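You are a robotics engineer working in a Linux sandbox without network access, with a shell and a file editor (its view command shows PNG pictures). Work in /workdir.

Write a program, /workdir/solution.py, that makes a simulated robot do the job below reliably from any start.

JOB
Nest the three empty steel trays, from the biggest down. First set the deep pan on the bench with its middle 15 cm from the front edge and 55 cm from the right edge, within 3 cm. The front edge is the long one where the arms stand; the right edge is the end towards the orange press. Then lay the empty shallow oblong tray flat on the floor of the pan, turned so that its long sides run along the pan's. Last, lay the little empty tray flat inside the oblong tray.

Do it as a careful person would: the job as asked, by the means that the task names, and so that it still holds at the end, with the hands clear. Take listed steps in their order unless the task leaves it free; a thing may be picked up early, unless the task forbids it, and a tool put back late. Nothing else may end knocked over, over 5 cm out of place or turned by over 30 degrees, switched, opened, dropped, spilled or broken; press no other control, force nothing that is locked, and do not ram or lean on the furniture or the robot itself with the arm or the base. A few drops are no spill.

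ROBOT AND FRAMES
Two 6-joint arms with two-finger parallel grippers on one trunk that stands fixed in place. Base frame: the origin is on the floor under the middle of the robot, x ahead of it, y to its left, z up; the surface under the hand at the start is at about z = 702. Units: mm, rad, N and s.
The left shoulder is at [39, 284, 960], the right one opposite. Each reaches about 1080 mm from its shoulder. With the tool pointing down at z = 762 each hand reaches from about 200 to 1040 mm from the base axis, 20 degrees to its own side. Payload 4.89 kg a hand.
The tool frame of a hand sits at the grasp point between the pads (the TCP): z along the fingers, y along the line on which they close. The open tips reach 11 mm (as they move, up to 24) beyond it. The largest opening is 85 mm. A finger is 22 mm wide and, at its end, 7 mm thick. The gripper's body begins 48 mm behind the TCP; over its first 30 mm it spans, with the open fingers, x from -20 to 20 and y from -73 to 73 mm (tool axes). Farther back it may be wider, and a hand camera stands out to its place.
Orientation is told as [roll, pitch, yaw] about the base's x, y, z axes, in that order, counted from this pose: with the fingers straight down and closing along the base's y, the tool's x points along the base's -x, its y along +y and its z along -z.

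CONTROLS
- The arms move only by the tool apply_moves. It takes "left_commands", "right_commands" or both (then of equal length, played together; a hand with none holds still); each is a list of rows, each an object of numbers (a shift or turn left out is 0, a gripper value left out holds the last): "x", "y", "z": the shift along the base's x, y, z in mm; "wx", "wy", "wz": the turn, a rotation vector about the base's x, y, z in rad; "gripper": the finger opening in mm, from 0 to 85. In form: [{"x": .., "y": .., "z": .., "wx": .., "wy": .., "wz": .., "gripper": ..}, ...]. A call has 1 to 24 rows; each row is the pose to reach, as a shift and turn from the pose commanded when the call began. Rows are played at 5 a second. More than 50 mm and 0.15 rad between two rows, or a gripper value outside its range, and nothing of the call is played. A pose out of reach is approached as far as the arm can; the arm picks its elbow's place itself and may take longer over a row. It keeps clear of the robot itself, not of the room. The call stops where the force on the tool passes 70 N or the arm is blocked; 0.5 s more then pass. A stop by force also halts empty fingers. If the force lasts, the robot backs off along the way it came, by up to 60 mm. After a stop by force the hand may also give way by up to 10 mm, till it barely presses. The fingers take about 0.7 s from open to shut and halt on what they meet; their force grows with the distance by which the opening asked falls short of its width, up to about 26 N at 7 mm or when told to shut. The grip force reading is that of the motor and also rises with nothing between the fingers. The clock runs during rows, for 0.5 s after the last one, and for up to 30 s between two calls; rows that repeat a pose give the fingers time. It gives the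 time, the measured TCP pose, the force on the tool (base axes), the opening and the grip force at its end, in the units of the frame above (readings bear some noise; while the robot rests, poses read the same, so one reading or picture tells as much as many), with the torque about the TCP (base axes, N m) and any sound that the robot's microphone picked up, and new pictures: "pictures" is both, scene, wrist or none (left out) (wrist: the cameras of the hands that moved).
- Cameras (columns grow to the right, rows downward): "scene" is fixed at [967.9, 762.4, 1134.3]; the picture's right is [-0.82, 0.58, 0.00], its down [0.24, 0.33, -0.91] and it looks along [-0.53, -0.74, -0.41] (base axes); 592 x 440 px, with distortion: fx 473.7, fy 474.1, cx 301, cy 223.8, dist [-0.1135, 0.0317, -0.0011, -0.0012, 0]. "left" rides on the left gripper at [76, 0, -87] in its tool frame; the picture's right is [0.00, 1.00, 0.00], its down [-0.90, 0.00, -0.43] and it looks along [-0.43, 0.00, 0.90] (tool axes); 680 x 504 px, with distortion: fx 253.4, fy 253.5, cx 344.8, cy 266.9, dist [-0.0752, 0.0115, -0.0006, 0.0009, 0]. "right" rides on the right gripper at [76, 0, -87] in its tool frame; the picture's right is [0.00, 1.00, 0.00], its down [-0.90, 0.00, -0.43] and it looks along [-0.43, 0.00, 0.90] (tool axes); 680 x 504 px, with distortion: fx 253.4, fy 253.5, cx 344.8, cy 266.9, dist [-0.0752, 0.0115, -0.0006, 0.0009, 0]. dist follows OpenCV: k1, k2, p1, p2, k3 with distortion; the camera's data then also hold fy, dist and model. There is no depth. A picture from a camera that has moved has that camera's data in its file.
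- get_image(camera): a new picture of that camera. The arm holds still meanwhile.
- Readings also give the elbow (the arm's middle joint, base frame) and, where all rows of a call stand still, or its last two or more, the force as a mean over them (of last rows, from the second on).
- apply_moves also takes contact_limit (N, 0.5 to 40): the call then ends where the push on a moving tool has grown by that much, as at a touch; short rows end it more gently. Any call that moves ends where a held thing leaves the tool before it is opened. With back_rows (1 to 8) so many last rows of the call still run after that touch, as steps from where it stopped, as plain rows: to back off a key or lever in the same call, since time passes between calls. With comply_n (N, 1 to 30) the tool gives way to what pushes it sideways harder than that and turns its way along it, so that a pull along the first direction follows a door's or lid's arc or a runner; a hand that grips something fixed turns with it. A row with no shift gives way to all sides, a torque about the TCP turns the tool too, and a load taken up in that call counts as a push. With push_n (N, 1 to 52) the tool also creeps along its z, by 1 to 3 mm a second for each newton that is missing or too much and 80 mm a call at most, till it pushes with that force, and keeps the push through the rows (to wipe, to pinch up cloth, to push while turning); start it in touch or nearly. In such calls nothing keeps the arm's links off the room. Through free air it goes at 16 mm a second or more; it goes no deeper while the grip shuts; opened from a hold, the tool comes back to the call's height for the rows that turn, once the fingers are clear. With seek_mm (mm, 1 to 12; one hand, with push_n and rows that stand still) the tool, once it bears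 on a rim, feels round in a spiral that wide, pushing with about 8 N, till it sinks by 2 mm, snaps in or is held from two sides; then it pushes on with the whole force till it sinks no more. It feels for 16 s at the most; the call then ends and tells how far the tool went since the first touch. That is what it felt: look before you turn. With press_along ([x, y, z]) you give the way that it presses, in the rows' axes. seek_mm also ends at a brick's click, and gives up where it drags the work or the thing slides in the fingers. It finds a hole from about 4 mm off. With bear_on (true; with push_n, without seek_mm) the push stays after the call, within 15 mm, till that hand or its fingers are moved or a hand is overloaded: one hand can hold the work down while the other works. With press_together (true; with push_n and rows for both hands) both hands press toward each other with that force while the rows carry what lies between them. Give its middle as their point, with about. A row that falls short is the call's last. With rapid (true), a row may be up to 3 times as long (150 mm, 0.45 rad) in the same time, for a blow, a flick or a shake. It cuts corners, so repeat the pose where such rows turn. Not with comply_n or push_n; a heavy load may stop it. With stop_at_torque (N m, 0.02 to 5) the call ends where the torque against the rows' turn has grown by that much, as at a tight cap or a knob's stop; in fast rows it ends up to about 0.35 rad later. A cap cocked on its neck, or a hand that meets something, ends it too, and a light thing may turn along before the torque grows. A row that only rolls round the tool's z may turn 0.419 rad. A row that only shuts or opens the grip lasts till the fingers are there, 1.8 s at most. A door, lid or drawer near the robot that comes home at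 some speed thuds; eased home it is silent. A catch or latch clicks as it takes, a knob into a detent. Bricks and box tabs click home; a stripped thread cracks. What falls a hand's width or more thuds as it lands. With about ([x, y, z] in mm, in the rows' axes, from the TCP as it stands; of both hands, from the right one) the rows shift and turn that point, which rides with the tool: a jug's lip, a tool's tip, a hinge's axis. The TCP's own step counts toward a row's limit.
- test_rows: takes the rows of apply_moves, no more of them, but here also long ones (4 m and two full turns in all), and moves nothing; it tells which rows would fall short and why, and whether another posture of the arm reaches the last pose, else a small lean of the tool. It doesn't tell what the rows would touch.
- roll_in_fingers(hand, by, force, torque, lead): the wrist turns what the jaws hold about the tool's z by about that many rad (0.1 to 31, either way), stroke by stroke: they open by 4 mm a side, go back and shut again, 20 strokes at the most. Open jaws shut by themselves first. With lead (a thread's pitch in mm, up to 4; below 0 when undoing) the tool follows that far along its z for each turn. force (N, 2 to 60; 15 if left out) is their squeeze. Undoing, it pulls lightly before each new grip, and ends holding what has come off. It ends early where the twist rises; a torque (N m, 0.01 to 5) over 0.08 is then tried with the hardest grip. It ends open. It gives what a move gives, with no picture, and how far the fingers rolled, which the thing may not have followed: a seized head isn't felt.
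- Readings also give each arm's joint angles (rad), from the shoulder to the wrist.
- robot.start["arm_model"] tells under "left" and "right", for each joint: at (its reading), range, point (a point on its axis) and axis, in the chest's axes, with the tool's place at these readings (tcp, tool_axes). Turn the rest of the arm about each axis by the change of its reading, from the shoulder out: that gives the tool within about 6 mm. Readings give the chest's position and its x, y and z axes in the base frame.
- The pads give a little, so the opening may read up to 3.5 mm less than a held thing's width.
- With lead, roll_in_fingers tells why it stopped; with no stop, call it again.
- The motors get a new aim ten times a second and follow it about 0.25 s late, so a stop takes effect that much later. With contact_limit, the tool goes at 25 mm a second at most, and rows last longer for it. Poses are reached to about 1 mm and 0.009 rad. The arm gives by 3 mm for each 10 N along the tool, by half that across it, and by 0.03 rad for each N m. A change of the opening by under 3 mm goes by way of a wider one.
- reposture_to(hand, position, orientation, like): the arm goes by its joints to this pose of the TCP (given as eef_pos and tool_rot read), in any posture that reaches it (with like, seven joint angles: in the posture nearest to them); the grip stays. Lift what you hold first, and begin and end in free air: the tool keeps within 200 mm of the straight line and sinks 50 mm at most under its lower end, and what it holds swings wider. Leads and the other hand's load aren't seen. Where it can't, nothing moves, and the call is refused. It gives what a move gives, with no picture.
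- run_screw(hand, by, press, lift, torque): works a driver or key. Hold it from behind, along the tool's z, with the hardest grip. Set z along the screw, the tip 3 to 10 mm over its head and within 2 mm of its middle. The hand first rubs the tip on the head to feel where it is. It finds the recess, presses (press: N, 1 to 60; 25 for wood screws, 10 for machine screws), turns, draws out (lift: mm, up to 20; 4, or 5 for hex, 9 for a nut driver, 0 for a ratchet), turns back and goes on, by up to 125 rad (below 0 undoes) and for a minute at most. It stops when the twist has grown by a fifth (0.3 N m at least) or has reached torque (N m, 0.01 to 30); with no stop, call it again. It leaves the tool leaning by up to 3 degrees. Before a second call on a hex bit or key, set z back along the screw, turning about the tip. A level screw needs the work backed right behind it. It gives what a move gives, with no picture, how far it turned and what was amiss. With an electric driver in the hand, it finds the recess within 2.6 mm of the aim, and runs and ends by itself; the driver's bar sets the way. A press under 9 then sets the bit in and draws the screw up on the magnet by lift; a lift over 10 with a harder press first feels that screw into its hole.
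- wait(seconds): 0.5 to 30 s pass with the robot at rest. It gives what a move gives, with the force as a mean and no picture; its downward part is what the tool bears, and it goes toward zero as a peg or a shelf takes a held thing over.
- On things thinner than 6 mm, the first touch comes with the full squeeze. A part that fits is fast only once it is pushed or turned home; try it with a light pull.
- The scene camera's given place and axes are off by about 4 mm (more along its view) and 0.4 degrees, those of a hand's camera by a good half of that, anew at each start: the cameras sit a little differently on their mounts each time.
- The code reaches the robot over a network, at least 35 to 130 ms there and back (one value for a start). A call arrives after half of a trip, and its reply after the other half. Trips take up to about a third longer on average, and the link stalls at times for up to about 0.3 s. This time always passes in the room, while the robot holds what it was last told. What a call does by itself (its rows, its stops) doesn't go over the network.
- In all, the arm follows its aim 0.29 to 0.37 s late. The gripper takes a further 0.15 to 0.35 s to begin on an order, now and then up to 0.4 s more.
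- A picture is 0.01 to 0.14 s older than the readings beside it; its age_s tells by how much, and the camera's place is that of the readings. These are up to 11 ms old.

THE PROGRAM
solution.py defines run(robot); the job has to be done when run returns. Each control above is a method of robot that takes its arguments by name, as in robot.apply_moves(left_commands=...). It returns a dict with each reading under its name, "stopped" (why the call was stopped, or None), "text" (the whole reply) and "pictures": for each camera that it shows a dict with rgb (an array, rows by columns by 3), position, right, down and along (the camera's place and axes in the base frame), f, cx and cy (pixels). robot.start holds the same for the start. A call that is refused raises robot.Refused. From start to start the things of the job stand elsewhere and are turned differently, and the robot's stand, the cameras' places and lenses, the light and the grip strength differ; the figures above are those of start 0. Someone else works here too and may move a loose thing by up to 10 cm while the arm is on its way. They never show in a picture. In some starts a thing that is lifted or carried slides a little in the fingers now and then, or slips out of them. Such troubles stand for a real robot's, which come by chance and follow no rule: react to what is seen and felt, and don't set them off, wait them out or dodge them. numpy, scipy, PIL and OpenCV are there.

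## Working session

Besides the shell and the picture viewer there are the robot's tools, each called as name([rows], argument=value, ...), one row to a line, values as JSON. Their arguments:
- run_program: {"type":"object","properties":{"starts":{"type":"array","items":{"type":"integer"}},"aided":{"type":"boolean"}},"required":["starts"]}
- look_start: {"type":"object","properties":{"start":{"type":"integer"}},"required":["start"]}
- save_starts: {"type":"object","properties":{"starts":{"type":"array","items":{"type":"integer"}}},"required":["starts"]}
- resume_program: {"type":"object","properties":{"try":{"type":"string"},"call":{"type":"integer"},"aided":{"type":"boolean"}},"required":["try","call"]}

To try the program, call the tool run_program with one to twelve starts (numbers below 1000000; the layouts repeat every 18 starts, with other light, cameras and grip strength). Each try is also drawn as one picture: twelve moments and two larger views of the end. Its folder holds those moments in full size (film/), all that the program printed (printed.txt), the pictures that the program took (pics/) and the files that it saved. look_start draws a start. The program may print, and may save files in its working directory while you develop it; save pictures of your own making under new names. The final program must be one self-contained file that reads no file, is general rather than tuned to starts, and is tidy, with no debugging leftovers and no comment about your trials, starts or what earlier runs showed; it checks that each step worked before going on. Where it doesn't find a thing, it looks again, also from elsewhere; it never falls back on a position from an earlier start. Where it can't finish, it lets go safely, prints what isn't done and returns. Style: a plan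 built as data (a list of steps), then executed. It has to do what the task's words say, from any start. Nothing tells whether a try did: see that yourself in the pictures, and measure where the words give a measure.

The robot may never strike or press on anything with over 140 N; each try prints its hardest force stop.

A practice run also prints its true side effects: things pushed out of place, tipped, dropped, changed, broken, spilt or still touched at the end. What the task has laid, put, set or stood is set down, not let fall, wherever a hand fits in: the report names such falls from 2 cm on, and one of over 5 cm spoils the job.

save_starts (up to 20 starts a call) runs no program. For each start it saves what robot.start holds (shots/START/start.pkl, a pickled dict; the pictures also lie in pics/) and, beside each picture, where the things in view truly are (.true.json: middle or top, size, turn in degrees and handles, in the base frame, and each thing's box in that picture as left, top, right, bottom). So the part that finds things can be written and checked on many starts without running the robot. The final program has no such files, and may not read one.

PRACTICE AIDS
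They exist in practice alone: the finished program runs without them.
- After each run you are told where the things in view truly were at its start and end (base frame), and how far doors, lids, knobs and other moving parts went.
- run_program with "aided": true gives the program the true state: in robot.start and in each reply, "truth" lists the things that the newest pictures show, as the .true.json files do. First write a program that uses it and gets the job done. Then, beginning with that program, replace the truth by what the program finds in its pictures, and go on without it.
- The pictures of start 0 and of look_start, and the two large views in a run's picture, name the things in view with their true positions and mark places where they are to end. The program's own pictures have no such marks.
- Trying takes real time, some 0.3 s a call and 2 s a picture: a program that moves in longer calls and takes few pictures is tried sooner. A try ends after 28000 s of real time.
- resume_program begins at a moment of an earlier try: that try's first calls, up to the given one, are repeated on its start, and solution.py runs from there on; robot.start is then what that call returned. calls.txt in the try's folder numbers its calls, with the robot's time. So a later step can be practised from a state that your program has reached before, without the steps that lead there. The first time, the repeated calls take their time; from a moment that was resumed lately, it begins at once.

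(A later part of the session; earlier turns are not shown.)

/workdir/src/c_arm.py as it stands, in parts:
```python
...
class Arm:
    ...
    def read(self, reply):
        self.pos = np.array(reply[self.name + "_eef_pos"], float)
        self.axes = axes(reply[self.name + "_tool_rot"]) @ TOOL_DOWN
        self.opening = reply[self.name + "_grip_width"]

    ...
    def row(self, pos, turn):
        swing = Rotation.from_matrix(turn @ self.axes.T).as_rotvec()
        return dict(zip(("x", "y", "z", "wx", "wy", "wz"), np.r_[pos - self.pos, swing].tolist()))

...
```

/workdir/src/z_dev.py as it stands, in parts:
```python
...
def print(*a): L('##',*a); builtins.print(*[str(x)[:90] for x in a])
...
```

```bash
cd /workdir && cat > flt.sh <<'E'
grep -v "go_over\|settle\|test every\|  pic \|fit_flat\|weakest\|refine\|rank_\|Step:" "$1" | sed 's/<<module>//; s/ \[[-0-9., ]*\] Fz/ Fz/; s/ r0.0 p0.0//g; s/ 0\.[0-9]s$//; s/stopped in row.*force.*/TOUCH/; s/stopped in \(row [0-9]*\).*left the tool.*/LOST \1/' | cut -c1-120
E
bash flt.sh runs/011_start16/log.txt | sed -n 4,62p | grep -v "pick_up\|TRUE bolt\|TRUE seal"; python3 - <<'E'
import pickle,glob
for d in sorted(glob.glob('/workdir/runs/0[01]*_start*')):
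    g=[]
    for f in sorted(glob.glob(d+'/r*.pkl')):
        r=pickle.load(open(f,'rb'))
        for h in('left','right'):
            if 1<r[h+'_grip_width']<6: g.append((h[0],round(r[h+'_gripper_force'])))
    try: n=open(d+'/log.txt').read().count('slipped out')
    except: n=None
    print(d[14:],sorted(set(g)),'slips',n)
E
```

```text
    > bench_corner find_bench (array([ 485.2, -725.8,  702. ]), np.float64(1.6653345369377348e-16))
    > bench_corner find_bench (array([ 485.2, -724.9,  702. ]), np.float64(1.6653345369377348e-16))
  18 t23.3 set_opening<pinch l [631.8, 285.1, 752.5] Fz 0.2 w 2.7 
      TRUE wash pan [637.0, 202.0, 727.0] y 0 tilt 0 [702.0, 752.0]
  19 t24.6 carry<lift l [632.2, 286.7, 786.4] Fz -5.7 w 3.3 
      TRUE wash pan [638.0, 204.0, 758.0] y 0 tilt 2 [731.0, 786.0]
  20 t26.8 carry<line_up l [634.1, 88.1, 786.1] Fz 1.2 w 0.0 LOST row 9
      TRUE wash pan [637.0, 136.0, 727.0] y 0 tilt 0 [702.0, 752.0]
  21 t28.1 set_opening<let_go l [634.0, 89.4, 786.7] Fz -0.7 w 10.1 
## Setback: the deep pan slipped out of the fingers
  33 t42.4 set_opening<pinch l [631.6, 217.7, 750.9] Fz 2.1 w 3.0 
      TRUE wash pan [637.0, 135.0, 727.0] y 0 tilt 0 [702.0, 752.0]
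  34 t43.9 carry<lift l [630.3, 218.3, 785.2] Fz -5.9 w 3.4 
      TRUE wash pan [635.0, 135.0, 759.0] y 1 tilt 1 [732.0, 786.0]
  35 t45.8 carry<line_up l [634.3, 69.0, 783.3] Fz 0.2 w 0.2 LOST row 7
      TRUE wash pan [637.0, 112.0, 727.0] y 0 tilt 0 [702.0, 752.0]
  36 t47.1 set_opening<let_go l [634.4, 70.3, 783.9] Fz -0.1 w 10.0 
## Setback: the deep pan slipped out of the fingers
  49 t62.5 set_opening<pinch l [632.3, 195.1, 752.1] Fz -0.4 w 2.8 
  50 t63.8 carry<lift l [632.4, 196.9, 786.1] Fz -5.8 w 3.0 
      TRUE wash pan [637.0, 114.0, 759.0] y 1 tilt 2 [731.0, 786.0]
  51 t66.5 carry<line_up l [634.9, -94.1, 784.8] Fz 0.3 w 0.0 
      TRUE wash pan [638.0, -128.0, 727.0] y 0 tilt 0 [702.0, 752.0]
  52 t67.9 set_opening<let_go l [634.9, -94.1, 785.0] Fz 0.4 w 10.2 
## Setback: the deep pan slipped out of the fingers
  65 t82.3 set_opening<pinch l [634.6, -43.8, 752.7] Fz 0.3 w 2.7 
      TRUE wash pan [638.0, -127.0, 727.0] y 0 tilt 0 [702.0, 752.0]
  66 t83.6 carry<lift l [634.8, -43.9, 786.2] Fz -0.3 w 0.0 
      TRUE wash pan [638.0, -126.0, 727.0] y 0 tilt 0 [702.0, 752.0]
  67 t84.9 set_opening<let_go l [634.7, -43.8, 785.3] Fz -0.1 w 9.9 
## Setback: the deep pan slipped out of the fingers
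  77 t97.3 set_opening<pinch l [635.7, -43.3, 752.6] Fz -0.2 w 2.8 
      TRUE wash pan [638.0, -127.0, 727.0] y 0 tilt 0 [702.0, 752.0]
  78 t98.8 carry<lift l [634.4, -42.5, 784.5] Fz -6.8 w 3.2 
      TRUE wash pan [637.0, -126.0, 757.0] y 0 tilt 1 [730.0, 784.0]
  79 t99.9 carry<line_up l [634.6, -91.5, 785.1] Fz -5.4 w 3.2 
      TRUE wash pan [637.0, -175.0, 758.0] y 0 tilt 1 [731.0, 785.0]
  80 t101.2 set_down<set_on_bench l [636.0, -92.1, 774.0] Fz -5.9 w 3.2 
      TRUE wash pan [638.0, -176.0, 747.0] y 0 tilt 1 [720.0, 774.0]
  81 t104.0 set_down<set_on_bench l [634.6, -90.4, 752.9] Fz -5.3 w 3.2 TOUCH
      TRUE wash pan [637.0, -174.0, 727.0] y 0 tilt 0 [702.0, 752.0]
  82 t105.5 set_opening<let_go l [634.9, -91.8, 752.8] Fz -0.2 w 10.0 
      TRUE wash pan [637.0, -176.0, 727.0] y 0 tilt 0 [702.0, 752.0]
002_start0 [('l', 21), ('l', 22), ('l', 23), ('r', 22)] slips None
003_start1 [('l', 18), ('r', 17), ('r', 18)] slips None
003_start2 [('l', 32), ('r', 31), ('r', 32)] slips None
003_start3 [('l', 37), ('l', 38), ('r', 37), ('r', 38)] slips None
003_start4 [('l', 23), ('l', 24), ('r', 23), ('r', 24)] slips None
004_start7 [] slips 0
006_start5 [('l', 34), ('l', 35), ('r', 34)] slips 2
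007_start10 [('l', 31), ('l', 32), ('r', 31), ('r', 32)] slips 1
007_start15 [('l', 24), ('l', 25), ('r', 24), ('r', 25)] slips 0
007_start4 [('l', 24), ('r', 23), ('r', 24)] slips 0
007_start6 [('l', 37), ('l', 38), ('r', 37)] slips 0
008_start4 [('l', 23), ('l', 24), ('l', 25), ('r', 23), ('r', 24)] slips 0
009_start11 [('l', 36), ('r', 34), ('r', 35)] slips 2
010_start24 [('l', 35), ('l', 36), ('r', 35)] slips 0
011_start12 [('l', 26), ('r', 25), ('r', 26)] slips 0
011_start13 [('l', 36), ('r', 36)] slips 0
011_start14 [('l', 23), ('r', 22)] slips 0
011_start16 [('l', 28), ('l', 29), ('r', 28)] slips 4
011_start8 [('l', 32), ('r', 31)] slips 1
011_start9 [('l', 22), ('r', 21), ('r', 22)] slips 1
```

```bash
cd /workdir && cat build.sh && cat src/a_head.py src/c_arm.py src/d_job.py
```

```text
#!/bin/bash
cd /workdir; cat src/a_head.py src/b_vision.py src/c_arm.py src/d_job.py > solution.py
[ "$1" != final ] && cat src/z_dev.py $1 >> solution.py
python3 -c "import ast;ast.parse(open('solution.py').read())"
"""Nest three steel trays: the deep pan at its place on the bench, the oblong tray in the pan,
the little tray in the oblong one.

The trays are found in the hand cameras' pictures by fitting their bright rims, and are carried
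by pinching the middle of a long wall. Lengths are in mm, angles in rad, places in the base frame.
A tray's pose is [x, y, z, roll, pitch, yaw] of the middle of its rim, with x along its long sides.
"""
import contextlib
import copy
import itertools
from collections import namedtuple

import cv2
import numpy as np
from scipy.spatial.transform import Rotation

# ---------------------------------------------------------------- the things and the plan

BENCH_Z = 702.0
BORDER = 25.0           # width of the dark band round the bench top
CLEAR_DEPTH = 255.0     # loose parts may lie farther than this from the bench's front edge
WORK_DEPTH = 350.0      # and tall things farther than this
FLOOR = 4.0             # thickness of a tray's floor
CORNER = 10.0           # radius of a rim's corners

# half: half length and half width of the rim's middle line; bite: how deep the fingers take a wall
Tray = namedtuple("Tray", "name half height bite")
PAN = Tray("deep pan", (103.0, 83.0), 50.0, 24.0)
OBLONG = Tray("oblong tray", (90.5, 65.5), 20.0, 15.5)
LITTLE = Tray("little tray", (48.0, 40.5), 14.0, 9.5)
TRAYS = (PAN, OBLONG, LITTLE)

# into: the tray that takes it, or None for the bench; hand: the one that does it where it reaches
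Step = namedtuple("Step", "tray into hand words")
PLAN = (
    Step(PAN, None, "left", "set the deep pan at its place on the bench"),
    Step(OBLONG, PAN, "left", "lay the oblong tray flat in the pan"),
    Step(LITTLE, OBLONG, "right", "lay the little tray flat in the oblong tray"),
)
PAN_PLACE = (150.0, 550.0)      # from the bench's front edge and from its right edge
PAN_SLACK = 17.0                # of the 30 mm allowed, the rest is left for errors of sight
ROUNDS = 20                     # most steps begun, repeated ones included

# Where the hands look over the bench from, in turn; each hand rests at its first place.
OUTLOOKS = (
    ("right", (645, -430, 1020)), ("left", (645, 330, 1020)),
    ("right", (600, -520, 960)), ("left", (620, 50, 980)), ("right", (620, -250, 960)),
    ("left", (620, 560, 960)), ("left", (540, 300, 960)), ("right", (540, -420, 980)),
    ("left", (780, 150, 1000)), ("right", (760, -420, 1000)), ("left", (760, 500, 1000)),
)
SIDE = {"left": 1, "right": -1}
CROSSOVER = 205.0               # a hand works at most this far on the other's side
HOVER_Z = BENCH_Z + 185.0       # height of the TCP for a close look
TIP = 24.0                      # the nearly shut finger tips lie this far beyond the TCP
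LOW, HIGH = 33.0, 70.0          # a carried tray's height over the bench: away from the pan, and over it
PEEP = 18.0                     # a tray is first held this far beyond its place, so that the pan's rim shows
LEVEL = 0.08                    # a tray that tilts less counts as lying flat
FINGER_ROOM = 7.0               # a tray is laid this far off centre, away from the fingers

# ---------------------------------------------------------------- moving

class Setback(Exception):
    """A part of a step did not work; the step is taken up again after a new look."""


@contextlib.contextmanager
def setbacks_told():
    """Print a setback and go on after the block."""
    try:
        yield
    except Setback as setback:
        print("Setback:", setback)


class Arm:
    """One arm with its gripper and camera."""

    def __init__(self, robot, name):
        self.robot, self.name = robot, name
        self.read(robot.start)

    def read(self, reply):
        self.pos = np.array(reply[self.name + "_eef_pos"], float)
        self.axes = axes(reply[self.name + "_tool_rot"]) @ TOOL_DOWN
        self.opening = reply[self.name + "_grip_width"]

    @property
    def yaw(self):
        return float(np.arctan2(-self.axes[1, 0], -self.axes[0, 0]))

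    @property
    def holds(self):
        """Whether the fingers, told to shut, stand as wide as a tray's wall."""
        return 0.8 < self.opening < 9.0

    def row(self, pos, turn):
        swing = Rotation.from_matrix(turn @ self.axes.T).as_rotvec()
        return dict(zip(("x", "y", "z", "wx", "wy", "wz"), np.r_[pos - self.pos, swing].tolist()))

    def call(self, control, **arguments):
        try:
            return control(**arguments)
        except self.robot.Refused as refusal:
            raise Setback(f"a call was refused: {refusal}") from refusal

    def play(self, rows, **options):
        reply = self.call(self.robot.apply_moves, **{self.name + "_commands": rows}, **options)
        self.read(reply)
        return reply["stopped"]

    def move(self, point, turn=None, about=(0.0, 0.0, 0.0), step=40.0, opening=None, touch=None):
        """Bring the point about of the tool straight to point and the tool to the axes turn.

        With touch (N) the move ends at a contact; the result tells whether it met none.
        """
        first_axes = self.axes
        start = self.pos + first_axes @ about
        swing = np.zeros(3) if turn is None else Rotation.from_matrix(turn @ first_axes.T).as_rotvec()
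        angle = np.linalg.norm(swing)
        length = np.linalg.norm(point - start) + angle * np.linalg.norm(about)
        count = max(1, int(np.ceil(max(length / step, angle / 0.13))))
        for first in range(0, count, 24):
            rows = []
            for share in np.arange(first + 1, min(first + 24, count) + 1) / count:
                now = Rotation.from_rotvec(swing * share).as_matrix() @ first_axes
                rows.append(self.row(start + (point - start) * share - now @ about, now))
                if opening is not None:
                    rows[-1]["gripper"] = opening
            stopped = self.play(rows, **({"contact_limit": touch} if touch else {}))
            if stopped and touch:
                return False
            if stopped:
                raise Setback(f"the {self.name} arm {stopped}")
            if np.linalg.norm(self.pos + self.axes @ about - start - (point - start) * share) > 9:
                raise Setback(f"the {self.name} arm fell short of its aim")
        return True

    def settle(self, pos, turn):
        """Take up what a move has left of the way to this pose."""
        for _ in range(2):
            if np.linalg.norm(self.pos - pos) > 1.2:
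                self.move(pos, turn)

    def set_opening(self, opening):
        self.play([{"gripper": opening}])

    def reaches(self, pos, turn):
        reply = self.call(self.robot.test_rows, **{self.name + "_commands": [self.row(pos, turn)]})
        return "every row is in reach" in reply["text"]

    def go_over(self, pos):
        """Go to a place high over the bench with the hand empty, open and pointing down."""
        if self.pos[2] < HOVER_Z - 60:
            self.move(np.r_[self.pos[:2], HOVER_Z - 40])
        if np.linalg.norm(self.pos - pos) > 4 or self.opening < 80 or not np.allclose(self.axes, TOOL_DOWN, atol=0.03):
            self.move(np.array(pos, float), TOOL_DOWN, opening=85)

    def look(self):
        picture = self.call(self.robot.get_image, camera=self.name)["pictures"][self.name]
        return View(picture, self.pos, self.axes, self.opening)


# ---------------------------------------------------------------- choosing a grip

Grip = namedtuple("Grip", "axis sign flip offset opening")      # which wall, which way round, where along it


def grip_pose(tray, pose, grip):
    """The TCP's place and the tool's axes for a grip on a tray."""
    frame = axes(pose[3:])
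    outward, along, up = grip.sign * frame[:, grip.axis], frame[:, 1 - grip.axis], frame[:, 2]
    pos = pose[:3] + outward * tray.half[grip.axis] + along * grip.offset + up * (TIP - tray.bite)
    closing = grip.flip * outward
    return pos, np.column_stack([np.cross(closing, -up), closing, -up])


def gripper_points(opening):
    """Points all over the fingers, the gripper's body and the camera, in the tool frame."""
    inner = opening / 2
    boxes = [((-11, 11), (inner + 1, inner + 11), (TIP - 38, TIP), 4),
             ((-14, 14), (inner + 1, inner + 30), (TIP - 52, TIP - 40), 6),
             ((-20, 20), (0, 60), (-78, -34), 10), ((40, 100), (0, 22), (-110, -70), 12)]
    half = np.vstack([np.stack(np.meshgrid(*(np.linspace(a, b, int((b - a) / gap) + 2) for a, b in spans)),
                               -1).reshape(-1, 3) for *spans, gap in boxes])
    return np.vstack([half, half * [1, -1, 1]])


def room_round(points, others):
    """The least distance from the points to the bench and the walls of the other trays."""
    room = points[:, 2].min() - BENCH_Z + 6
    for tray, pose in others.items():
        beside = np.abs(outside_by(tray, pose, points)) - 2
        above = (points - pose[:3]) @ axes(pose[3:])[:, 2]
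        room = min(room, np.maximum(beside, above).min())
    return room


def rank_grips(tray, pose, hand, others, clear_x, failed):
    """The grips on a tray that leave the gripper room, the handiest first.

    Loose parts may lie beyond clear_x; failed lists places where a grip has not worked.
    """
    ranked = []
    walls = (0, 1) if tray is LITTLE else (1,)
    for axis, sign, flip, share, opening in itertools.product(walls, (1, -1), (1, -1), (0, -0.4, 0.4), (24, 13)):
        grip = Grip(axis, sign, flip, share * tray.half[1 - axis], opening)
        pos, turn = grip_pose(tray, pose, grip)
        yaw = abs(np.arctan2(-turn[1, 0], -turn[0, 0]))
        points = pos + gripper_points(opening) @ turn.T
        room = min(room_round(points - back * turn[:, 2], others) for back in (0, 15, 35))
        if room > -2 and yaw < 2.4:
            cost = (3.0 * max(8 - room, 0) + 5 * yaw + 6 * (flip != SIDE[hand]) + 25 * abs(share)
                    + 8 * (axis == 0) + 5 * (opening < 24) + 12 * (pos[0] > clear_x)
                    + 0.2 * (pose[2] - pos[2]) + sum(15 for p in failed if np.linalg.norm(p - pos) < 15))
            ranked.append((cost, grip))
    return [grip for _, grip in sorted(ranked)]


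# ---------------------------------------------------------------- the job

class Job:
    """What is known of the bench and the trays, and the ways to find, lift and lay a tray."""

    def __init__(self, robot):
        self.arms = {name: Arm(robot, name) for name in SIDE}
        self.corner = self.heading = None       # the bench's front right corner, and its turn
        self.poses = {}         # where each tray was last seen
        self.at_rest = set()    # the trays seen lying flat and not gripped since
        self.nested = []        # the trays seen lying as they should in the pan
        self.failed = []        # places where a grip has not worked
        self.carried = None     # (arm, tray) while the fingers are shut on a tray
        self.in_hand = None     # that tray's middle and axes in the tool frame
        self.first_depth = 0.0  # how far beyond the TCP that middle lay before the lift
        self.regrips_left = 2

    # ---- the bench

    def find_bench(self):
        """Look for the bench's corner from one place after another, till two looks agree."""
        sights = []
        for name, place in OUTLOOKS:
            found = name == "right" and bench_corner(self.look_from(name, place))
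            if found:
                for corner, heading in sights:
                    if np.linalg.norm(corner - found[0]) < 15 and abs(heading - found[1]) < 0.03:
                        self.corner, self.heading = (corner + found[0]) / 2, (heading + found[1]) / 2
                        return
                sights.append(found)
        raise Setback("the bench's front and right edges were not found")

    def on_bench(self, from_front, from_right):
        return (self.corner + axes([0, 0, self.heading]) @ [from_front, from_right, 0])[:2]

    def from_edges(self, xy):
        return (xy - self.corner[:2]) @ axes([0, 0, self.heading])[:2, :2]

    def free_spot(self, tray, hand, near):
        """A place near this one, on the bench's front strip, away from the trays and the pan's place."""
        taken = [(other, pose[:2]) for other, pose in self.poses.items()
                 if other is not tray and other not in self.nested]
        if tray is not PAN:
            taken.append((PAN, self.on_bench(*PAN_PLACE)))
        spots = [self.on_bench(PAN_PLACE[0], from_right) for from_right in range(160, 1250, 20)]
        spots = [spot for spot in spots if SIDE[hand] * spot[1] > -CROSSOVER and all(
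            np.linalg.norm(spot - xy) > np.hypot(*tray.half) + np.hypot(*other.half) + 10 for other, xy in taken)]
        return min(spots, key=lambda spot: np.linalg.norm(spot - near - [0, 30 * SIDE[hand]]), default=near)

    # ---- finding the trays

    def rest(self, name):
        self.arms[name].go_over(next(place for hand, place in OUTLOOKS if hand == name))

    def look_from(self, name, place):
        self.rest("left" if name == "right" else "right")
        self.arms[name].go_over(place)
        return self.arms[name].look()

    def look_at(self, hand, xy, aside=(35, 0)):
        x, y = xy + aside
        return self.look_from(hand, (min(x, self.corner[0] + WORK_DEPTH), y, HOVER_Z))

    def hand_for(self, tray, xy):
        hand = next(step.hand for step in PLAN if step.tray is tray)
        if SIDE[hand] * xy[1] > -CROSSOVER:
            return hand
        return "left" if hand == "right" else "right"

    def glimpses(self, view, tray):
        """The poses in which a tray seems to lie on the bench in a view from high up, best first."""
        fits = fit_flat(view, tray, view.pos[:2] + [100, 0], view.pos[2] - BENCH_Z)
        edges = [self.from_edges(pose[:2]) for _, pose in fits]
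        return [pose for (score, pose), (from_front, from_right) in zip(fits, edges)
                if score > 0.55 and 0 < from_front < WORK_DEPTH and from_right > 0]

    def survey(self):
        """Find the bench's edges, and note roughly where the trays lie."""
        self.find_bench()
        for name, place in OUTLOOKS[:2]:
            view = self.look_from(name, place)
            for tray in (step.tray for step in PLAN if step.hand == name):
                for pose in self.glimpses(view, tray)[:1]:
                    self.poses[tray] = pose

    def places_to_try(self, tray):
        """Where a tray was last seen, then where it seems to be from one outlook after another."""
        if tray in self.poses:
            yield self.poses[tray][:2]
        for name, place in OUTLOOKS:
            for pose in self.glimpses(self.look_from(name, place), tray)[:2]:
                yield pose[:2]

    def find(self, tray):
        """Find a tray and note its pose; gives the hand that hovers over it, and that hand's view."""
< truncated lines 319-329 >
...nch or else any way."""
        for _ in range(3):
            hand = self.hand_for(tray, xy)
            view = self.look_at(hand, xy)
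            pose, sure = self.best_flat(view, tray, xy, 130)
            if pose is None or np.linalg.norm(pose[:2] - xy) < 25:
                break
            xy = pose[:2]
        if not (sure and self.clear_of_pan(tray, pose)):
            views = [view] + [self.look_at(hand, xy, aside) for aside in ((70, 75), (10, -75))]
            score, pose = fit_askew(views, tray, xy, 210)
            if score < 0.8 or weakest_side(views, tray, pose) < 0.3:
                return None
            if tilt(pose) < LEVEL and abs(pose[2] - tray.height - BENCH_Z) < 6:
                _, pose = refine(views, tray, flat_pose(tray, pose, pose[5]), [2, 2, 1.5, 0, 0, 0.02])
                pose = flat_pose(tray, pose, pose[5])
        self.note(tray, pose)
        return hand, view

    def best_flat(self, view, tray, xy, radius, base=BENCH_Z):
        """The likeliest pose of a tray lying flat round xy, or None, and whether it is sure.

        All its sides must show, unless it lies as it was seen before: a smaller tray may then cover one.
        """
        score, pose = next(iter(fit_flat(view, tray, xy, radius, base)), (0.0, None))
        if tray in self.at_rest:
            same_score, same = refine([view], tray, self.poses[tray], [2, 2, 1, 0, 0, 0.01])
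            if same_score > max(score - 0.05, 0.7) and sides_seen([view], tray, same)[2] > 0.5:
                return flat_pose(tray, same, same[5], base), True
        if score < 0.55:
            return None, False
        return flat_pose(tray, pose, pose[5], base), score > 0.75 and weakest_side([view], tray, pose) > 0.5

    def clear_of_pan(self, tray, pose):
        return tray is PAN or outside_by(PAN, self.poses[PAN], rim(tray, pose)).min() > 0

    def note(self, tray, pose):
        self.poses[tray] = pose
        if tilt(pose) < LEVEL:
            self.at_rest.add(tray)
        else:
            self.at_rest.discard(tray)

    # ---- checking the steps

    def first_open_step(self):
        """Look at the pan and what lies in it; gives the first step of the plan that does not hold."""
        _, view = self.find(PAN)
        self.nested = [step.tray for step in itertools.takewhile(lambda step: self.lies_in(view, step), PLAN[1:])]
        pan = self.poses[PAN]
        if tilt(pan) > LEVEL or np.linalg.norm(pan[:2] - self.on_bench(*PAN_PLACE)) > PAN_SLACK:
            return PLAN[0]
        return next((step for step in PLAN[1:] if step.tray not in self.nested), None)

    def lies_in(self, view, step):
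        """Whether the step's tray is seen lying flat within the walls of the one that takes it."""
        outer = self.poses[step.into]
        pose, sure = self.best_flat(view, step.tray, outer[:2], 55, seat(step.tray))
        gap = 6.0 if step.tray is LITTLE else 1.0       # close to a low wall, a tray might lean on it
        if not sure or outside_by(step.into, outer, rim(step.tray, pose)).max() > -gap:
            return False
        self.note(step.tray, pose)
        return True

    # ---- gripping

    def pick_up(self, tray, hand):
        """Pinch a wall of the tray, which has just been seen, and lift it."""
        arm, pose = self.arms[hand], self.poses[tray]
        others = {other: place for other, place in self.poses.items() if other is not tray}
        grips = rank_grips(tray, pose, hand, others, self.corner[0] + CLEAR_DEPTH, self.failed)
        grip = next((grip for grip in grips[:10] if arm.reaches(*grip_pose(tray, pose, grip))), None)
        if grip is None:
            raise Setback(f"there is no room to grip the {tray.name}")

        pos, turn = grip_pose(tray, pose, grip)
        back = -turn[:, 2] * (tray.bite + 18)
        arm.move(pos - turn[:, 2] * (HOVER_Z - 30 - pos[2]), turn, opening=grip.opening)
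        arm.move(pos + back, turn)
        pose = self.confirm(arm.look(), tray)
        pos, turn = grip_pose(tray, pose, grip)
        arm.settle(pos + back, turn)
        try:
            self.pinch(arm, tray, pose, grip)
        except Setback:
            self.failed.append(pos)
            self.carried = None
            arm.set_opening(grip.opening)
            arm.move(pos + back)
            raise
        self.lift()

    def confirm(self, view, tray):
        """The tray's pose as seen from just over it, if it is still where it was."""
        pose = self.poses[tray]
        if np.allclose(pose, flat_pose(tray, pose, pose[5])):
            score, near = refine([view], tray, pose, [4, 4, 1.5, 0, 0, 0.03])
            near = flat_pose(tray, near, near[5])
            for rival_score, rival in fit_flat(view, tray, pose[:2], 125)[:1]:
                if rival_score > score + 0.05 and np.linalg.norm(rival[:2] - near[:2]) > 12:
                    self.poses[tray] = flat_pose(tray, rival, rival[5])
                    raise Setback(f"the {tray.name} has been moved")
        else:
            score, near = refine([view], tray, pose, [3, 3, 2, 0.02, 0.02, 0.02])
        if score < 0.5:
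            raise Setback(f"the {tray.name} is not where it was")
        return near

    def pinch(self, arm, tray, pose, grip):
        """Lower the fingers astride the wall, shut them, and check that they hold the tray."""
        pos, turn = grip_pose(tray, pose, grip)
        self.at_rest.discard(tray)
        touched = not arm.move(pos, turn, step=8, touch=5)
        short = (pos - arm.pos) @ turn[:, 2]
        if touched and short > 0.45 * tray.bite:
            raise Setback(f"the fingers met something on their way to the {tray.name}")
        if short > 1.2:
            arm.move(pos, turn, step=3, touch=3)
        arm.set_opening(0)
        if not arm.holds:
            raise Setback(f"the fingers did not get the wall of the {tray.name}")
        self.carried = arm, tray
        self.in_hand = turn.T @ (pose[:3] - pos), turn.T @ axes(pose[3:])
        if tray is not PAN:
            self.look_at_held()
        self.first_depth = self.in_hand[0][2]

    # ---- carrying

    def held_pose(self):
        arm, _ = self.carried
        middle, frame = self.in_hand
        return np.r_[arm.pos + arm.axes @ middle, Rotation.from_matrix(arm.axes @ frame).as_euler("xyz")]

    def held_height(self):
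        """How high the carried tray's lowest corner is over the bench."""
        return corners(self.carried[1], self.held_pose())[:, 2].min() - BENCH_Z

    def check_hold(self):
        arm, tray = self.carried
        pose = self.held_pose()
        self.poses[tray] = flat_pose(tray, pose, pose[5])
        if not arm.holds:
            self.let_go()
            raise Setback(f"the {tray.name} slipped out of the fingers")

    def let_go(self):
        arm, _ = self.carried
        self.carried = None
        arm.set_opening(9)

    def look_at_held(self):
        """See how the tray sits in the fingers now, sagging or not; gives the rest of the view."""
        arm, tray = self.carried
        view, before = arm.look(), self.held_pose()
        pinch = arm.pos + arm.axes[:, 2] * (TIP - 5)
        hinge = np.cross(before[:3] - pinch, [0, 0, -1])
        fits = []
        for sag in (0.0, 0.1, 0.22):
            droop = Rotation.from_rotvec(hinge / np.linalg.norm(hinge) * sag)
            guess = np.r_[pinch + droop.apply(before[:3] - pinch),
                          (droop * Rotation.from_euler("xyz", before[3:])).as_euler("xyz")]
            fits.append(refine([view], tray, guess, [3, 3, 3, 0.04, 0.05, 0.015], 14))
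        score, pose = max(fits, key=lambda fit: fit[0] - 0.008 * np.linalg.norm(fit[1][:3] - before[:3]))
        if score < 0.5:
            raise Setback(f"the {tray.name} is not seen in the fingers as it should be")
        self.in_hand = arm.axes.T @ (pose[:3] - arm.pos), arm.axes.T @ axes(pose[3:])
        return view.without(tray, pose)

    def carry(self, xy=None, height=None, yaw=None, step=30.0):
        """Bring the carried tray's middle to xy and its lowest corner to height, with the tool upright at yaw."""
        arm, _ = self.carried
        middle = self.held_pose()[:3]
        rise = 0.0 if height is None else height - self.held_height()
        try:
            arm.move(np.r_[middle[:2] if xy is None else xy, middle[2] + rise],
                     None if yaw is None else axes([0, 0, yaw]) @ TOOL_DOWN, self.in_hand[0], step)
        finally:
            self.check_hold()

    def square_to(self, heading):
        """The tool's yaw that sets the carried tray's sides along this heading."""
        arm, _ = self.carried
        return half_turn(heading) - half_turn(2 * (self.held_pose()[5] - arm.yaw)) / 2

    def by_the_pan(self):
        """Whether the carried tray might meet the pan if it were turned or drawn forward."""
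        _, tray = self.carried
        beside = np.abs(rim(PAN, self.poses[PAN])[:, 1] - self.held_pose()[1]).min()
        return tray is not PAN and beside < np.hypot(*tray.half) + 12

    def lift(self):
        """Lift the gripped tray clear, level it and take it over the bench's clear front strip."""
        arm, _ = self.carried
        if self.by_the_pan() or tilt(self.held_pose()) > 2 * LEVEL:
            self.carry(height=HIGH, step=12)
            self.carry(yaw=arm.yaw)
        else:
            self.carry(height=LOW, step=12)
            from_front, from_right = self.from_edges(self.held_pose()[:2])
            if from_front > PAN_PLACE[0] + 15:
                self.carry(self.on_bench(PAN_PLACE[0], from_right))

    # ---- laying

    def set_down(self, base):
        """Lower the carried tray till the level base bears it, let go and draw the fingers out."""
        arm, tray = self.carried
        seated = base + tray.height + TIP - tray.bite
        line, turn = arm.pos[:2], arm.axes
        clear = arm.pos[2] - (self.held_height() + BENCH_Z - base) + 22
        for z, step in ((max(clear, seated + 15), 5), (seated - 1, 3), (seated - 1, 2)):
            if arm.pos[2] > z + 2:
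                arm.move(np.r_[line, z], turn, step=step, touch=5)
                self.check_hold()
        if arm.pos[2] > seated + tray.bite + 2:
            raise Setback(f"the {tray.name} met something on its way down")
        self.let_go()
        arm.move(np.r_[arm.pos[:2], BENCH_Z + PAN.height + TIP + 15], step=12)

    def line_up(self, xy, yaw, height=None):
        """Bring the carried tray over xy with the tool at yaw, and correct what is left."""
        arm, _ = self.carried
        for _ in range(4):
            self.carry(xy, height, yaw)
            if max(np.linalg.norm(self.held_pose()[:2] - xy), 90 * abs(yaw - arm.yaw)) < 2.5:
                break

    def set_on_bench(self, xy):
        self.line_up(xy, self.square_to(self.heading))
        self.set_down(BENCH_Z)

    def lay_inside(self, step):
        """Take the carried tray over the pan, line it up with the tray that takes it and lay it in."""
        pan, outer = self.poses[PAN], self.poses[step.into]
        if not self.by_the_pan():
            away = np.sign(self.held_pose()[1] - pan[1]) * (np.hypot(*step.tray.half) + PAN.half[1] + 20)
            self.carry(pan[:2] + [0, away], yaw=self.square_to(pan[5]))
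            self.look_at_held()
            if self.in_hand[0][2] - self.first_depth > 0.6 * step.tray.bite and self.regrips_left:
                self.regrips_left -= 1
                raise Setback(f"the {step.tray.name} has slid in the fingers")
            self.carry(height=HIGH, step=15)
        self.carry(outer[:2] + [PEEP, 0], HIGH, self.square_to(outer[5]))
        outer = outer + self.see_pan(self.look_at_held()) - pan
        yaw = self.square_to(outer[5])
        from_fingers = np.sign(self.in_hand[0][1]) * axes([0, 0, yaw])[:2, 1]
        self.line_up(outer[:2] + FINGER_ROOM * from_fingers, yaw, HIGH)
        self.set_down(seat(step.tray))

    def see_pan(self, view):
        """Check from a carrying hand that the pan still stands at its place; gives its pose as seen now."""
        before = self.poses[PAN]
        _, pose = refine([view], PAN, before, [4, 4, 1.5, 0, 0, 0.02])
        if weakest_side([view], PAN, pose, 2) < 0.4 or np.linalg.norm(pose[:2] - before[:2]) > 12:
            raise Setback("the deep pan is not where it was")
        return pose

    def put_aside(self):
        """Set the carried tray down on a free part of the bench."""
        arm, tray = self.carried
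        here, pan_y = self.held_pose()[:2], self.poses[PAN][1]
        spot = self.free_spot(tray, arm.name, here)
        past_pan = self.by_the_pan() or (spot[1] - pan_y) * (here[1] - pan_y) < -1
        self.carry(height=HIGH if past_pan else LOW, step=12)
        self.set_on_bench(spot)

    def put_straight_down(self):
        """Lower the carried tray on to whatever is under it, and let go."""
        arm, _ = self.carried
        arm.move(np.r_[arm.pos[:2], BENCH_Z + TIP], step=4, touch=6)
        self.let_go()

    # ---- the steps

    def perform(self, step):
        if step.into is None:
            self.clear_way()
        hand, _ = self.find(step.tray)
        self.pick_up(step.tray, hand)
        if step.into is None:
            self.set_on_bench(self.on_bench(*PAN_PLACE))
        else:
            self.lay_inside(step)

    def hinders(self, tray):
        """Whether a smaller tray, as last seen, leans on the pan or lies where the pan is to stand."""
        places = self.poses[PAN], flat_pose(PAN, self.on_bench(*PAN_PLACE), self.heading)
        return tray in self.poses and tray not in self.nested and any(
            outside_by(PAN, place, rim(tray, self.poses[tray])).min() < 12 for place in places)

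    def clear_way(self):
        """Set aside the smaller trays that hinder the pan."""
        for tray in filter(self.hinders, (LITTLE, OBLONG)):
            hand, _ = self.find(tray)
            if self.hinders(tray):
                self.pick_up(tray, hand)
                self.put_aside()

    def free_hands(self):
        """After a setback: set down what is still held, by the first way that works."""
        for way in (self.put_aside, self.put_straight_down, self.let_go):
            if self.carried:
                with setbacks_told():
                    way()


def run(robot):
    job = Job(robot)
    step = PLAN[0]
    for rounds_left in range(ROUNDS, -1, -1):
        with setbacks_told():
            if job.corner is None:
                job.survey()
            step = job.first_open_step()
            if step is None or not rounds_left:
                break
            print("Step:", step.words)
            job.perform(step)
        job.free_hands()
    for name in SIDE:
        with setbacks_told():
            job.rest(name)
    if step is None:
        print("Done: the three trays are nested at the pan's place.")
    else:
        print("Not done:", "; ".join(later.words for later in PLAN[PLAN.index(step):]))
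```

```bash
cd /workdir && cat src/b_vision.py
```

```text
# ---------------------------------------------------------------- geometry

TOOL_DOWN = np.diag([-1.0, 1.0, -1.0])      # the tool's axes at roll = pitch = yaw = 0


def axes(angles):
    """Rotation matrices for [roll, pitch, yaw]."""
    return Rotation.from_euler("xyz", angles).as_matrix()


def half_turn(angle):
    """The angle brought into -90..90 degrees; a tray looks the same after half a turn."""
    return (angle + np.pi / 2) % np.pi - np.pi / 2


def flat_pose(tray, xy, yaw, base=BENCH_Z):
    return np.array([xy[0], xy[1], base + tray.height, 0.0, 0.0, yaw])


def seat(tray):
    """The level on which a tray stands in the finished nest."""
    return BENCH_Z + FLOOR * TRAYS.index(tray)


def tilt(pose):
    return float(np.arccos(np.clip(axes(pose[3:])[2, 2], -1, 1)))


def corners(tray, pose):
    """The eight outer corners of a tray."""
    a, b = np.add(tray.half, 2.0)
    box = [(x, y, z) for z in (0, -tray.height) for x, y in ((a, b), (-a, b), (-a, -b), (a, -b))]
    return pose[:3] + np.array(box) @ axes(pose[3:]).T


def outside_by(tray, pose, points):
    """How far points lie outside a tray's rim, seen along its normal; below 0 inside."""
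    local = (np.atleast_2d(points) - pose[:3]) @ axes(pose[3:])
    return (np.abs(local[:, :2]) - tray.half).max(axis=1)


def rim_points(tray, count=20):
    """Points on the four straight parts of a rim, side by side, and their outward normals."""
    along = np.linspace(-1, 1, count)
    points, normals = np.zeros((2, 4, count, 3))
    for side, (axis, sign) in enumerate(((0, 1), (0, -1), (1, 1), (1, -1))):
        points[side, :, axis] = sign * tray.half[axis]
        points[side, :, 1 - axis] = along * (tray.half[1 - axis] - CORNER)
        normals[side, :, axis] = sign
    return points.reshape(-1, 3), normals.reshape(-1, 3)


def rim(tray, pose):
    """Points all along the rim of a tray at this pose."""
    return pose[:3] + rim_points(tray)[0] @ axes(pose[3:]).T


# ---------------------------------------------------------------- seeing

class View:
    """A hand camera's picture, with a mask of the pixels that the gripper leaves free."""

    def __init__(self, picture, tool_pos, tool_axes, opening):
        self.picture = picture
        self.pos = np.array(picture["position"], float)
        self.axes = np.array([picture[k] for k in ("right", "down", "along")], float)
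        grey = cv2.cvtColor(np.ascontiguousarray(picture["rgb"]), cv2.COLOR_RGB2GRAY)
        self.light = np.log(cv2.GaussianBlur(grey.astype(np.float32), (0, 0), 0.7) + 12.0)
        self.free = np.zeros(grey.shape, np.float32)
        self.free[4:-4, 4:-4] = 1.0
        for part in gripper_parts(opening):
            self.hide(tool_pos + part @ tool_axes.T)

    def project(self, points):
        p = self.picture
        q = (points - self.pos) @ self.axes.T
        depth = np.maximum(q[..., 2], 1.0)
        x, y = np.clip(q[..., 0] / depth, -4, 4), np.clip(q[..., 1] / depth, -4, 4)
        k1, k2, p1, p2, k3 = p.get("dist", (0,) * 5)
        r = x * x + y * y
        gain = 1 + r * (k1 + r * (k2 + r * k3))
        u = (x * gain + 2 * p1 * x * y + p2 * (r + 2 * x * x)) * p["f"] + p["cx"]
        v = (y * gain + 2 * p2 * x * y + p1 * (r + 2 * y * y)) * p.get("fy", p["f"]) + p["cy"]
        return np.stack([u, v], -1).astype(np.float32)

    def hide(self, points):
        """Mask what lies behind the convex body with these corners."""
        share = np.linspace(0, 1, 7)[:, None, None, None]
        edges = (points[:, None] * share + points[None] * (1 - share)).reshape(-1, 3)
        hull = cv2.convexHull(np.round(self.project(edges)).astype(np.int32))
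        cv2.fillConvexPoly(self.free, hull, 0.0)
        cv2.polylines(self.free, [hull], True, 0.0, 7)

    def without(self, tray, pose):
        """This view with the pixels of a tray masked."""
        other = copy.copy(self)
        other.free = self.free.copy()
        other.hide(corners(tray, pose))
        return other

    def sample(self, points):
        """Log brightness at a grid of points, and whether each is in free view."""
        pixels = self.project(points)
        return (cv2.remap(self.light, pixels, None, cv2.INTER_LINEAR, borderMode=cv2.BORDER_REPLICATE),
                cv2.remap(self.free, pixels, None, cv2.INTER_NEAREST))


def gripper_parts(opening):
    """Convex bodies in the tool frame that cover the fingers and their links."""
    inner = opening / 2
    tip = 24.0 - 13.0 * (opening / 85.0) ** 2

    def body(sign, *slabs):
        return np.array([(x * half, sign * y, z) for half, ys, z in slabs for x in (-1, 1) for y in ys])

    for sign in (-1, 1):
        yield body(sign, (11, (inner, inner + 8), tip), (11, (inner, inner + 14), tip - 38))
        yield body(sign, (14, (inner - 1, inner + 30), tip - 42), (20, (4 + 0.1 * opening, 60 + 0.1 * opening), -75))
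    yield body(1, (16, (-30, 30), -48), (32, (-42, 42), -75))


def contrast(step):
    """A step in log brightness, squashed so that faint and strong edges count nearly alike."""
    return np.maximum(step / (np.abs(step) + 0.07), -0.3)


def rim_response(on, inside, outside, inner_wall_seen):
    """How much a spot looks like a rim: brighter than the wall under it and than what lies beyond."""
    share = 0.35 + 0.3 * inner_wall_seen
    return share * contrast(on - inside) + (1 - share) * contrast(on - outside)


def rim_sides(views, tray, poses):
    """For each pose and side: how much it looks like a tray's side, and the share of it in view."""
    points, normals = rim_points(tray)
    turn = axes(poses[:, 3:]).transpose(0, 2, 1)
    points, normals = poses[:, None, :3] + points @ turn, normals @ turn
    depth = (tray.height - FLOOR) * turn[:, None, 2]
    total = seen = 0.0
    for view in views:
        ray = points - view.pos
        outward = (ray * normals).sum(axis=2)
        reach = np.maximum(2.6, 2.0 * np.linalg.norm(ray, axis=2) / view.picture["f"])
        step = normals * reach[..., None]
        on, free = view.sample(points)
        response = rim_response(on, view.sample(points - step)[0], view.sample(points + step)[0], outward > 0)
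        if tray is PAN:         # what lies in the pan hides its floor, so its rim alone counts
            response *= 1.7
        else:
            wall = view.sample(points - 2.0 * normals - 0.55 * depth)[0]
            floor, floor_free = view.sample(points - 3.0 * normals - step - depth)
            response += 0.7 * (outward > 0) * floor_free * contrast(floor - wall)
        total = total + (response * free).reshape(len(poses), 4, -1).mean(axis=2)
        seen = seen + free.reshape(len(poses), 4, -1).mean(axis=2)
    return total / np.maximum(seen, 1e-6), seen / len(views)


def rim_score(views, tray, poses):
    """Mean response of each pose; parts out of view count as a weak response."""
    response, seen = rim_sides(views, tray, poses)
    return (response * seen + 0.3 * (1 - seen)).mean(axis=1)


def refine(views, tray, pose, spread, rounds=12, count=250):
    """The best (score, pose) nearby, by cross-entropy search; spread is the doubt in each part of pose."""
    rng = np.random.default_rng(0)
    spread = np.array(spread, float)
    loose = spread > 0
    mean, cov = np.zeros(loose.sum()), np.eye(loose.sum())
    best = mean
    for _ in range(rounds):
        trials = np.vstack([best, mean, rng.multivariate_normal(mean, cov, count)])
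        poses = np.tile(pose, (len(trials), 1))
        poses[:, loose] += trials * spread[loose]
        scores = rim_score(views, tray, poses)
        order = np.argsort(0.002 * (trials ** 2).sum(axis=1) - scores)
        elite = trials[order[:count // 12]]
        best = elite[0]
        cov = 0.7 * (elite - elite.mean(axis=0)).T @ (elite - elite.mean(axis=0)) / len(elite) + 0.3 * cov
        mean = elite.mean(axis=0)
    return float(scores[order[0]]), poses[order[0]]


def sweep(view, tray, centre, radius):
    """The likeliest poses of a level rim at the height of centre and within radius of it."""
    cell = 2.0
    n = int((radius + np.hypot(*tray.half)) / cell) + 3
    ticks = np.arange(-n, n + 1, dtype=np.float32) * cell
    light, free = view.sample(centre + ticks[:, None, None] * [1, 0, 0] + ticks[None, :, None] * [0, 1, 0])
    near = np.hypot(ticks[:, None], ticks[None]) <= radius
    found = []
    for yaw in np.radians(np.arange(-90, 90, 3)):
        frame = axes([0, 0, yaw])
        warp = cv2.getRotationMatrix2D((n, n), -np.degrees(yaw), 1.0)
        turned = [cv2.warpAffine(m, warp, light.shape, borderMode=cv2.BORDER_REPLICATE) for m in (light, free)]
        camera = (view.pos - centre) @ frame
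        sides = []
        for axis in (0, 1):
            on, seen = (m.T.copy() for m in turned) if axis else turned
            length = int(2 * (tray.half[1 - axis] - CORNER) / cell) | 1
            for sign in (1, -1):
                inner_wall_seen = (sign * (ticks - camera[axis]) > 0).astype(np.float32)[:, None]
                response = rim_response(on, np.roll(on, 2 * sign, 0), np.roll(on, -2 * sign, 0), inner_wall_seen)
                line = cv2.blur(response * seen + 0.12 * (1 - seen), (length, 1))
                line = np.roll(cv2.dilate(line, np.ones((3, 1))), -sign * round(tray.half[axis] / cell), 0)
                sides.append(line.T if axis else line)
        score = (sum(sides) + np.minimum.reduce(sides)) * near
        for _ in range(3):
            i, j = np.unravel_index(score.argmax(), score.shape)
            place = centre + frame[:, 0] * ticks[i] + frame[:, 1] * ticks[j]
            found.append((float(score[i, j]), np.r_[place, 0, 0, yaw]))
            score[max(i - 3, 0):i + 4, max(j - 3, 0):j + 4] = 0
    return distinct(found, 10)


def distinct(scored, keep):
    """The best (score, pose) pairs that differ from each other."""
    kept = []
    for score, pose in sorted(scored, key=lambda item: -item[0]):
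        if all(np.linalg.norm(pose[:3] - other[:3]) > 6 or abs(half_turn(pose[5] - other[5])) > 0.15
               or np.abs(pose[3:5] - other[3:5]).max() > 0.15 for _, other in kept):
            kept.append((score, pose))
        if len(kept) == keep:
            break
    return kept


def clutter(views, tray, pose):
    """Share of the middle of a tray's floor that shows strong edges; an empty tray has none."""
    u, v = np.meshgrid(*(np.arange(-0.6 * h, 0.6 * h, 3.0) for h in tray.half))
    floor = pose[:3] + np.dstack([u, v, np.full(u.shape, FLOOR - tray.height)]) @ axes(pose[3:]).T
    edges = seen = 0.0
    for view in views:
        light, free = view.sample(floor)
        edges += ((np.hypot(*np.gradient(light)) > 0.1) * free).sum()
        seen += free.sum()
    return edges / max(seen, 1.0)


def fit_flat(view, tray, xy, radius, base=BENCH_Z):
    """Poses of the tray lying flat on the level base within radius of xy, as (score, pose), best first."""
    guesses = sweep(view, tray, np.r_[xy, base + tray.height], radius)
    return distinct([refine([view], tray, guess, [2, 2, 1.5, 0, 0, 0.02], 8, 120) for _, guess in guesses
                     if clutter([view], tray, guess) < 0.5], 3)


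def sides_seen(views, tray, pose):
    """The responses of the four sides, best first; those that are hardly in view come last, as NaN."""
    response, seen = (values[0] for values in rim_sides(views, tray, pose[None]))
    return -np.sort(np.where(seen > 0.3, -response, np.nan))


def weakest_side(views, tray, pose, needed=3):
    """The lowest response among the sides that are well in view; 0 if fewer than needed are."""
    sides = sides_seen(views, tray, pose)
    return 0.0 if np.isnan(sides[needed - 1]) else float(np.nanmin(sides))


def straight_edges(view, xy, radius):
    """The longest straight edges round xy, each as the two rays from the camera to its ends."""
    level = BENCH_Z + PAN.height
    ticks = np.arange(-radius, radius, 0.8)
    light, free = view.sample(np.dstack([*np.meshgrid(ticks + xy[0], ticks + xy[1]),
                                         np.full((len(ticks),) * 2, level)]))
    picture = np.clip((light - np.median(light)) * 130 + 150, 0, 255).astype(np.uint8)
    lines = cv2.createLineSegmentDetector().detect(picture)[0]
    if lines is None:
        return np.zeros((0, 2, 3))
    ends = lines.reshape(-1, 2, 2).astype(float)
    run = ends[:, 1] - ends[:, 0]
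    length = np.linalg.norm(run, axis=1)
    middle = np.clip(ends.mean(axis=1).astype(int), 0, len(ticks) - 1)
    ends += (run[:, ::-1] * [1, -1] / length[:, None] * 1.8)[:, None]       # on to the bright side
    length *= free[middle[:, 1], middle[:, 0]]
    ends = ends[np.argsort(-length)[:min(110, (length > 22).sum())]]
    return np.dstack([ends * 0.8 - radius + xy, np.full((len(ends), 2), level)]) - view.pos


def rims_from_edges(view, tray, rays):
    """Every likely pose that lays three sides of a rim on three of the edges."""
    def unit(v):
        return v / np.maximum(np.linalg.norm(v, axis=-1, keepdims=True), 1e-9)

    def dot(a, b):
        return (a * b).sum(axis=-1, keepdims=True)

    planes, run = unit(np.cross(rays[:, 0], rays[:, 1])), unit(rays[:, 1] - rays[:, 0])
    alike = np.abs(run @ run.T)
    i, j, k = np.nonzero(np.triu(alike > 0.85, 1)[:, :, None] & (alike < 0.6)[:, None, :])
    along = unit(np.cross(planes[i], planes[j]))
    up = unit(np.cross(along, np.cross(along, planes[k])))
    up *= np.sign(up[:, 2:])
    across = np.cross(up, along)
    ends = [rays[n] / np.maximum(-dot(rays[n], up[:, None]), 1e-6) for n in (i, j, k)]   # at unit depth
    s = [dot(e, along[:, None])[..., 0] for e in ends]
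    t = [dot(e, across[:, None])[..., 0] for e in ends]
    poses = []
    for (length, width), frame in ((tray.half, (along, across)), (tray.half[::-1], (across, -along))):
        depth = 2 * width / np.maximum(np.abs(t[0] - t[1]).mean(axis=1, keepdims=True), 1e-6)
        mid_t = depth * (t[0] + t[1]).mean(axis=1, keepdims=True) / 2
        end_s = depth * s[2].mean(axis=1, keepdims=True)
        sides_s = depth * np.hstack(s[:2])
        mid_s = end_s + length * np.sign(sides_s.mean(axis=1, keepdims=True) - end_s)
        centre = view.pos + mid_s * along + mid_t * across - depth * up
        lowest = (centre[:, 2] - tray.height * up[:, 2]
                  - length * np.abs(along[:, 2]) - width * np.abs(across[:, 2]))
        likely = ((np.abs(sides_s - mid_s).max(axis=1) < length + 8)
                  & (np.abs(depth * t[2] - mid_t).max(axis=1) < width + 8)
                  & (up[:, 2] > 0.25) & (lowest > BENCH_Z - 20) & (lowest < BENCH_Z + PAN.height + 20))
        if likely.any():
            angles = Rotation.from_matrix(np.dstack([*frame, up])[likely]).as_euler("xyz")
            poses.append(np.hstack([centre[likely], angles]))
    return np.vstack(poses) if poses else np.zeros((0, 6))


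def fit_askew(views, tray, xy, radius):
    """The best (score, pose) of a tray that lies any way round xy, from views of several places."""
    guesses = []
    for view in views:
        poses = rims_from_edges(view, tray, straight_edges(view, xy, radius))
        scores = np.concatenate([np.zeros(0)] + [rim_score([view], tray, poses[n:n + 4000])
                                                 for n in range(0, len(poses), 4000)])
        guesses += distinct([(scores[n], poses[n]) for n in np.argsort(-scores)[:200]], 8)
    fits = [refine(views, tray, pose, [3, 3, 5, 0.05, 0.05, 0.02], 14, 200) for _, pose in guesses]
    return max(fits, key=lambda fit: fit[0], default=(0.0, None))


def bench_edge(view, origin, heading, swing, inward, along):
    """The straight outer edge of the bench's dark border, as (score, point, inward heading).

    It is sought within the range inward from origin, over the stretch along, with its inward
    normal within swing of heading.
    """
    offsets, stretch = np.arange(*inward, 1.0), np.arange(*along, 4.0)
    band = int(BORDER)
    best = (0.0, origin, heading)
    for angle in heading + np.arange(-swing, swing + 1e-6, 0.005):
        normal, line = axes([0, 0, angle]).T[:2]
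        light, free = view.sample(origin + offsets[:, None, None] * normal + stretch[None, :, None] * line)
        rise = np.roll(light, -3, 0) - np.roll(light, 3, 0)
        both = contrast(-rise) + np.roll(contrast(rise), -band, 0)
        score = (both * free).sum(axis=1) / np.maximum(free.sum(axis=1), len(stretch) / 2) / 2
        i = 3 + score[3:-band - 3].argmax()
        if score[i] > best[0]:
            best = (float(score[i]), origin + offsets[i] * normal, angle)
    return best


def bench_corner(view):
    """The bench's front right corner and its heading, or None where an edge isn't seen."""
    below = np.r_[view.pos[:2], BENCH_Z]
    score, point, heading = bench_edge(view, below, 0.0, 0.2, (-300, 100), (-160, 400))
    if score < 0.5:
        return None
    score, end, _ = bench_edge(view, point, heading + np.pi / 2, 0.0, (-600, 150), (-260, -30))
    return (end, heading) if score >= 0.45 else None
```

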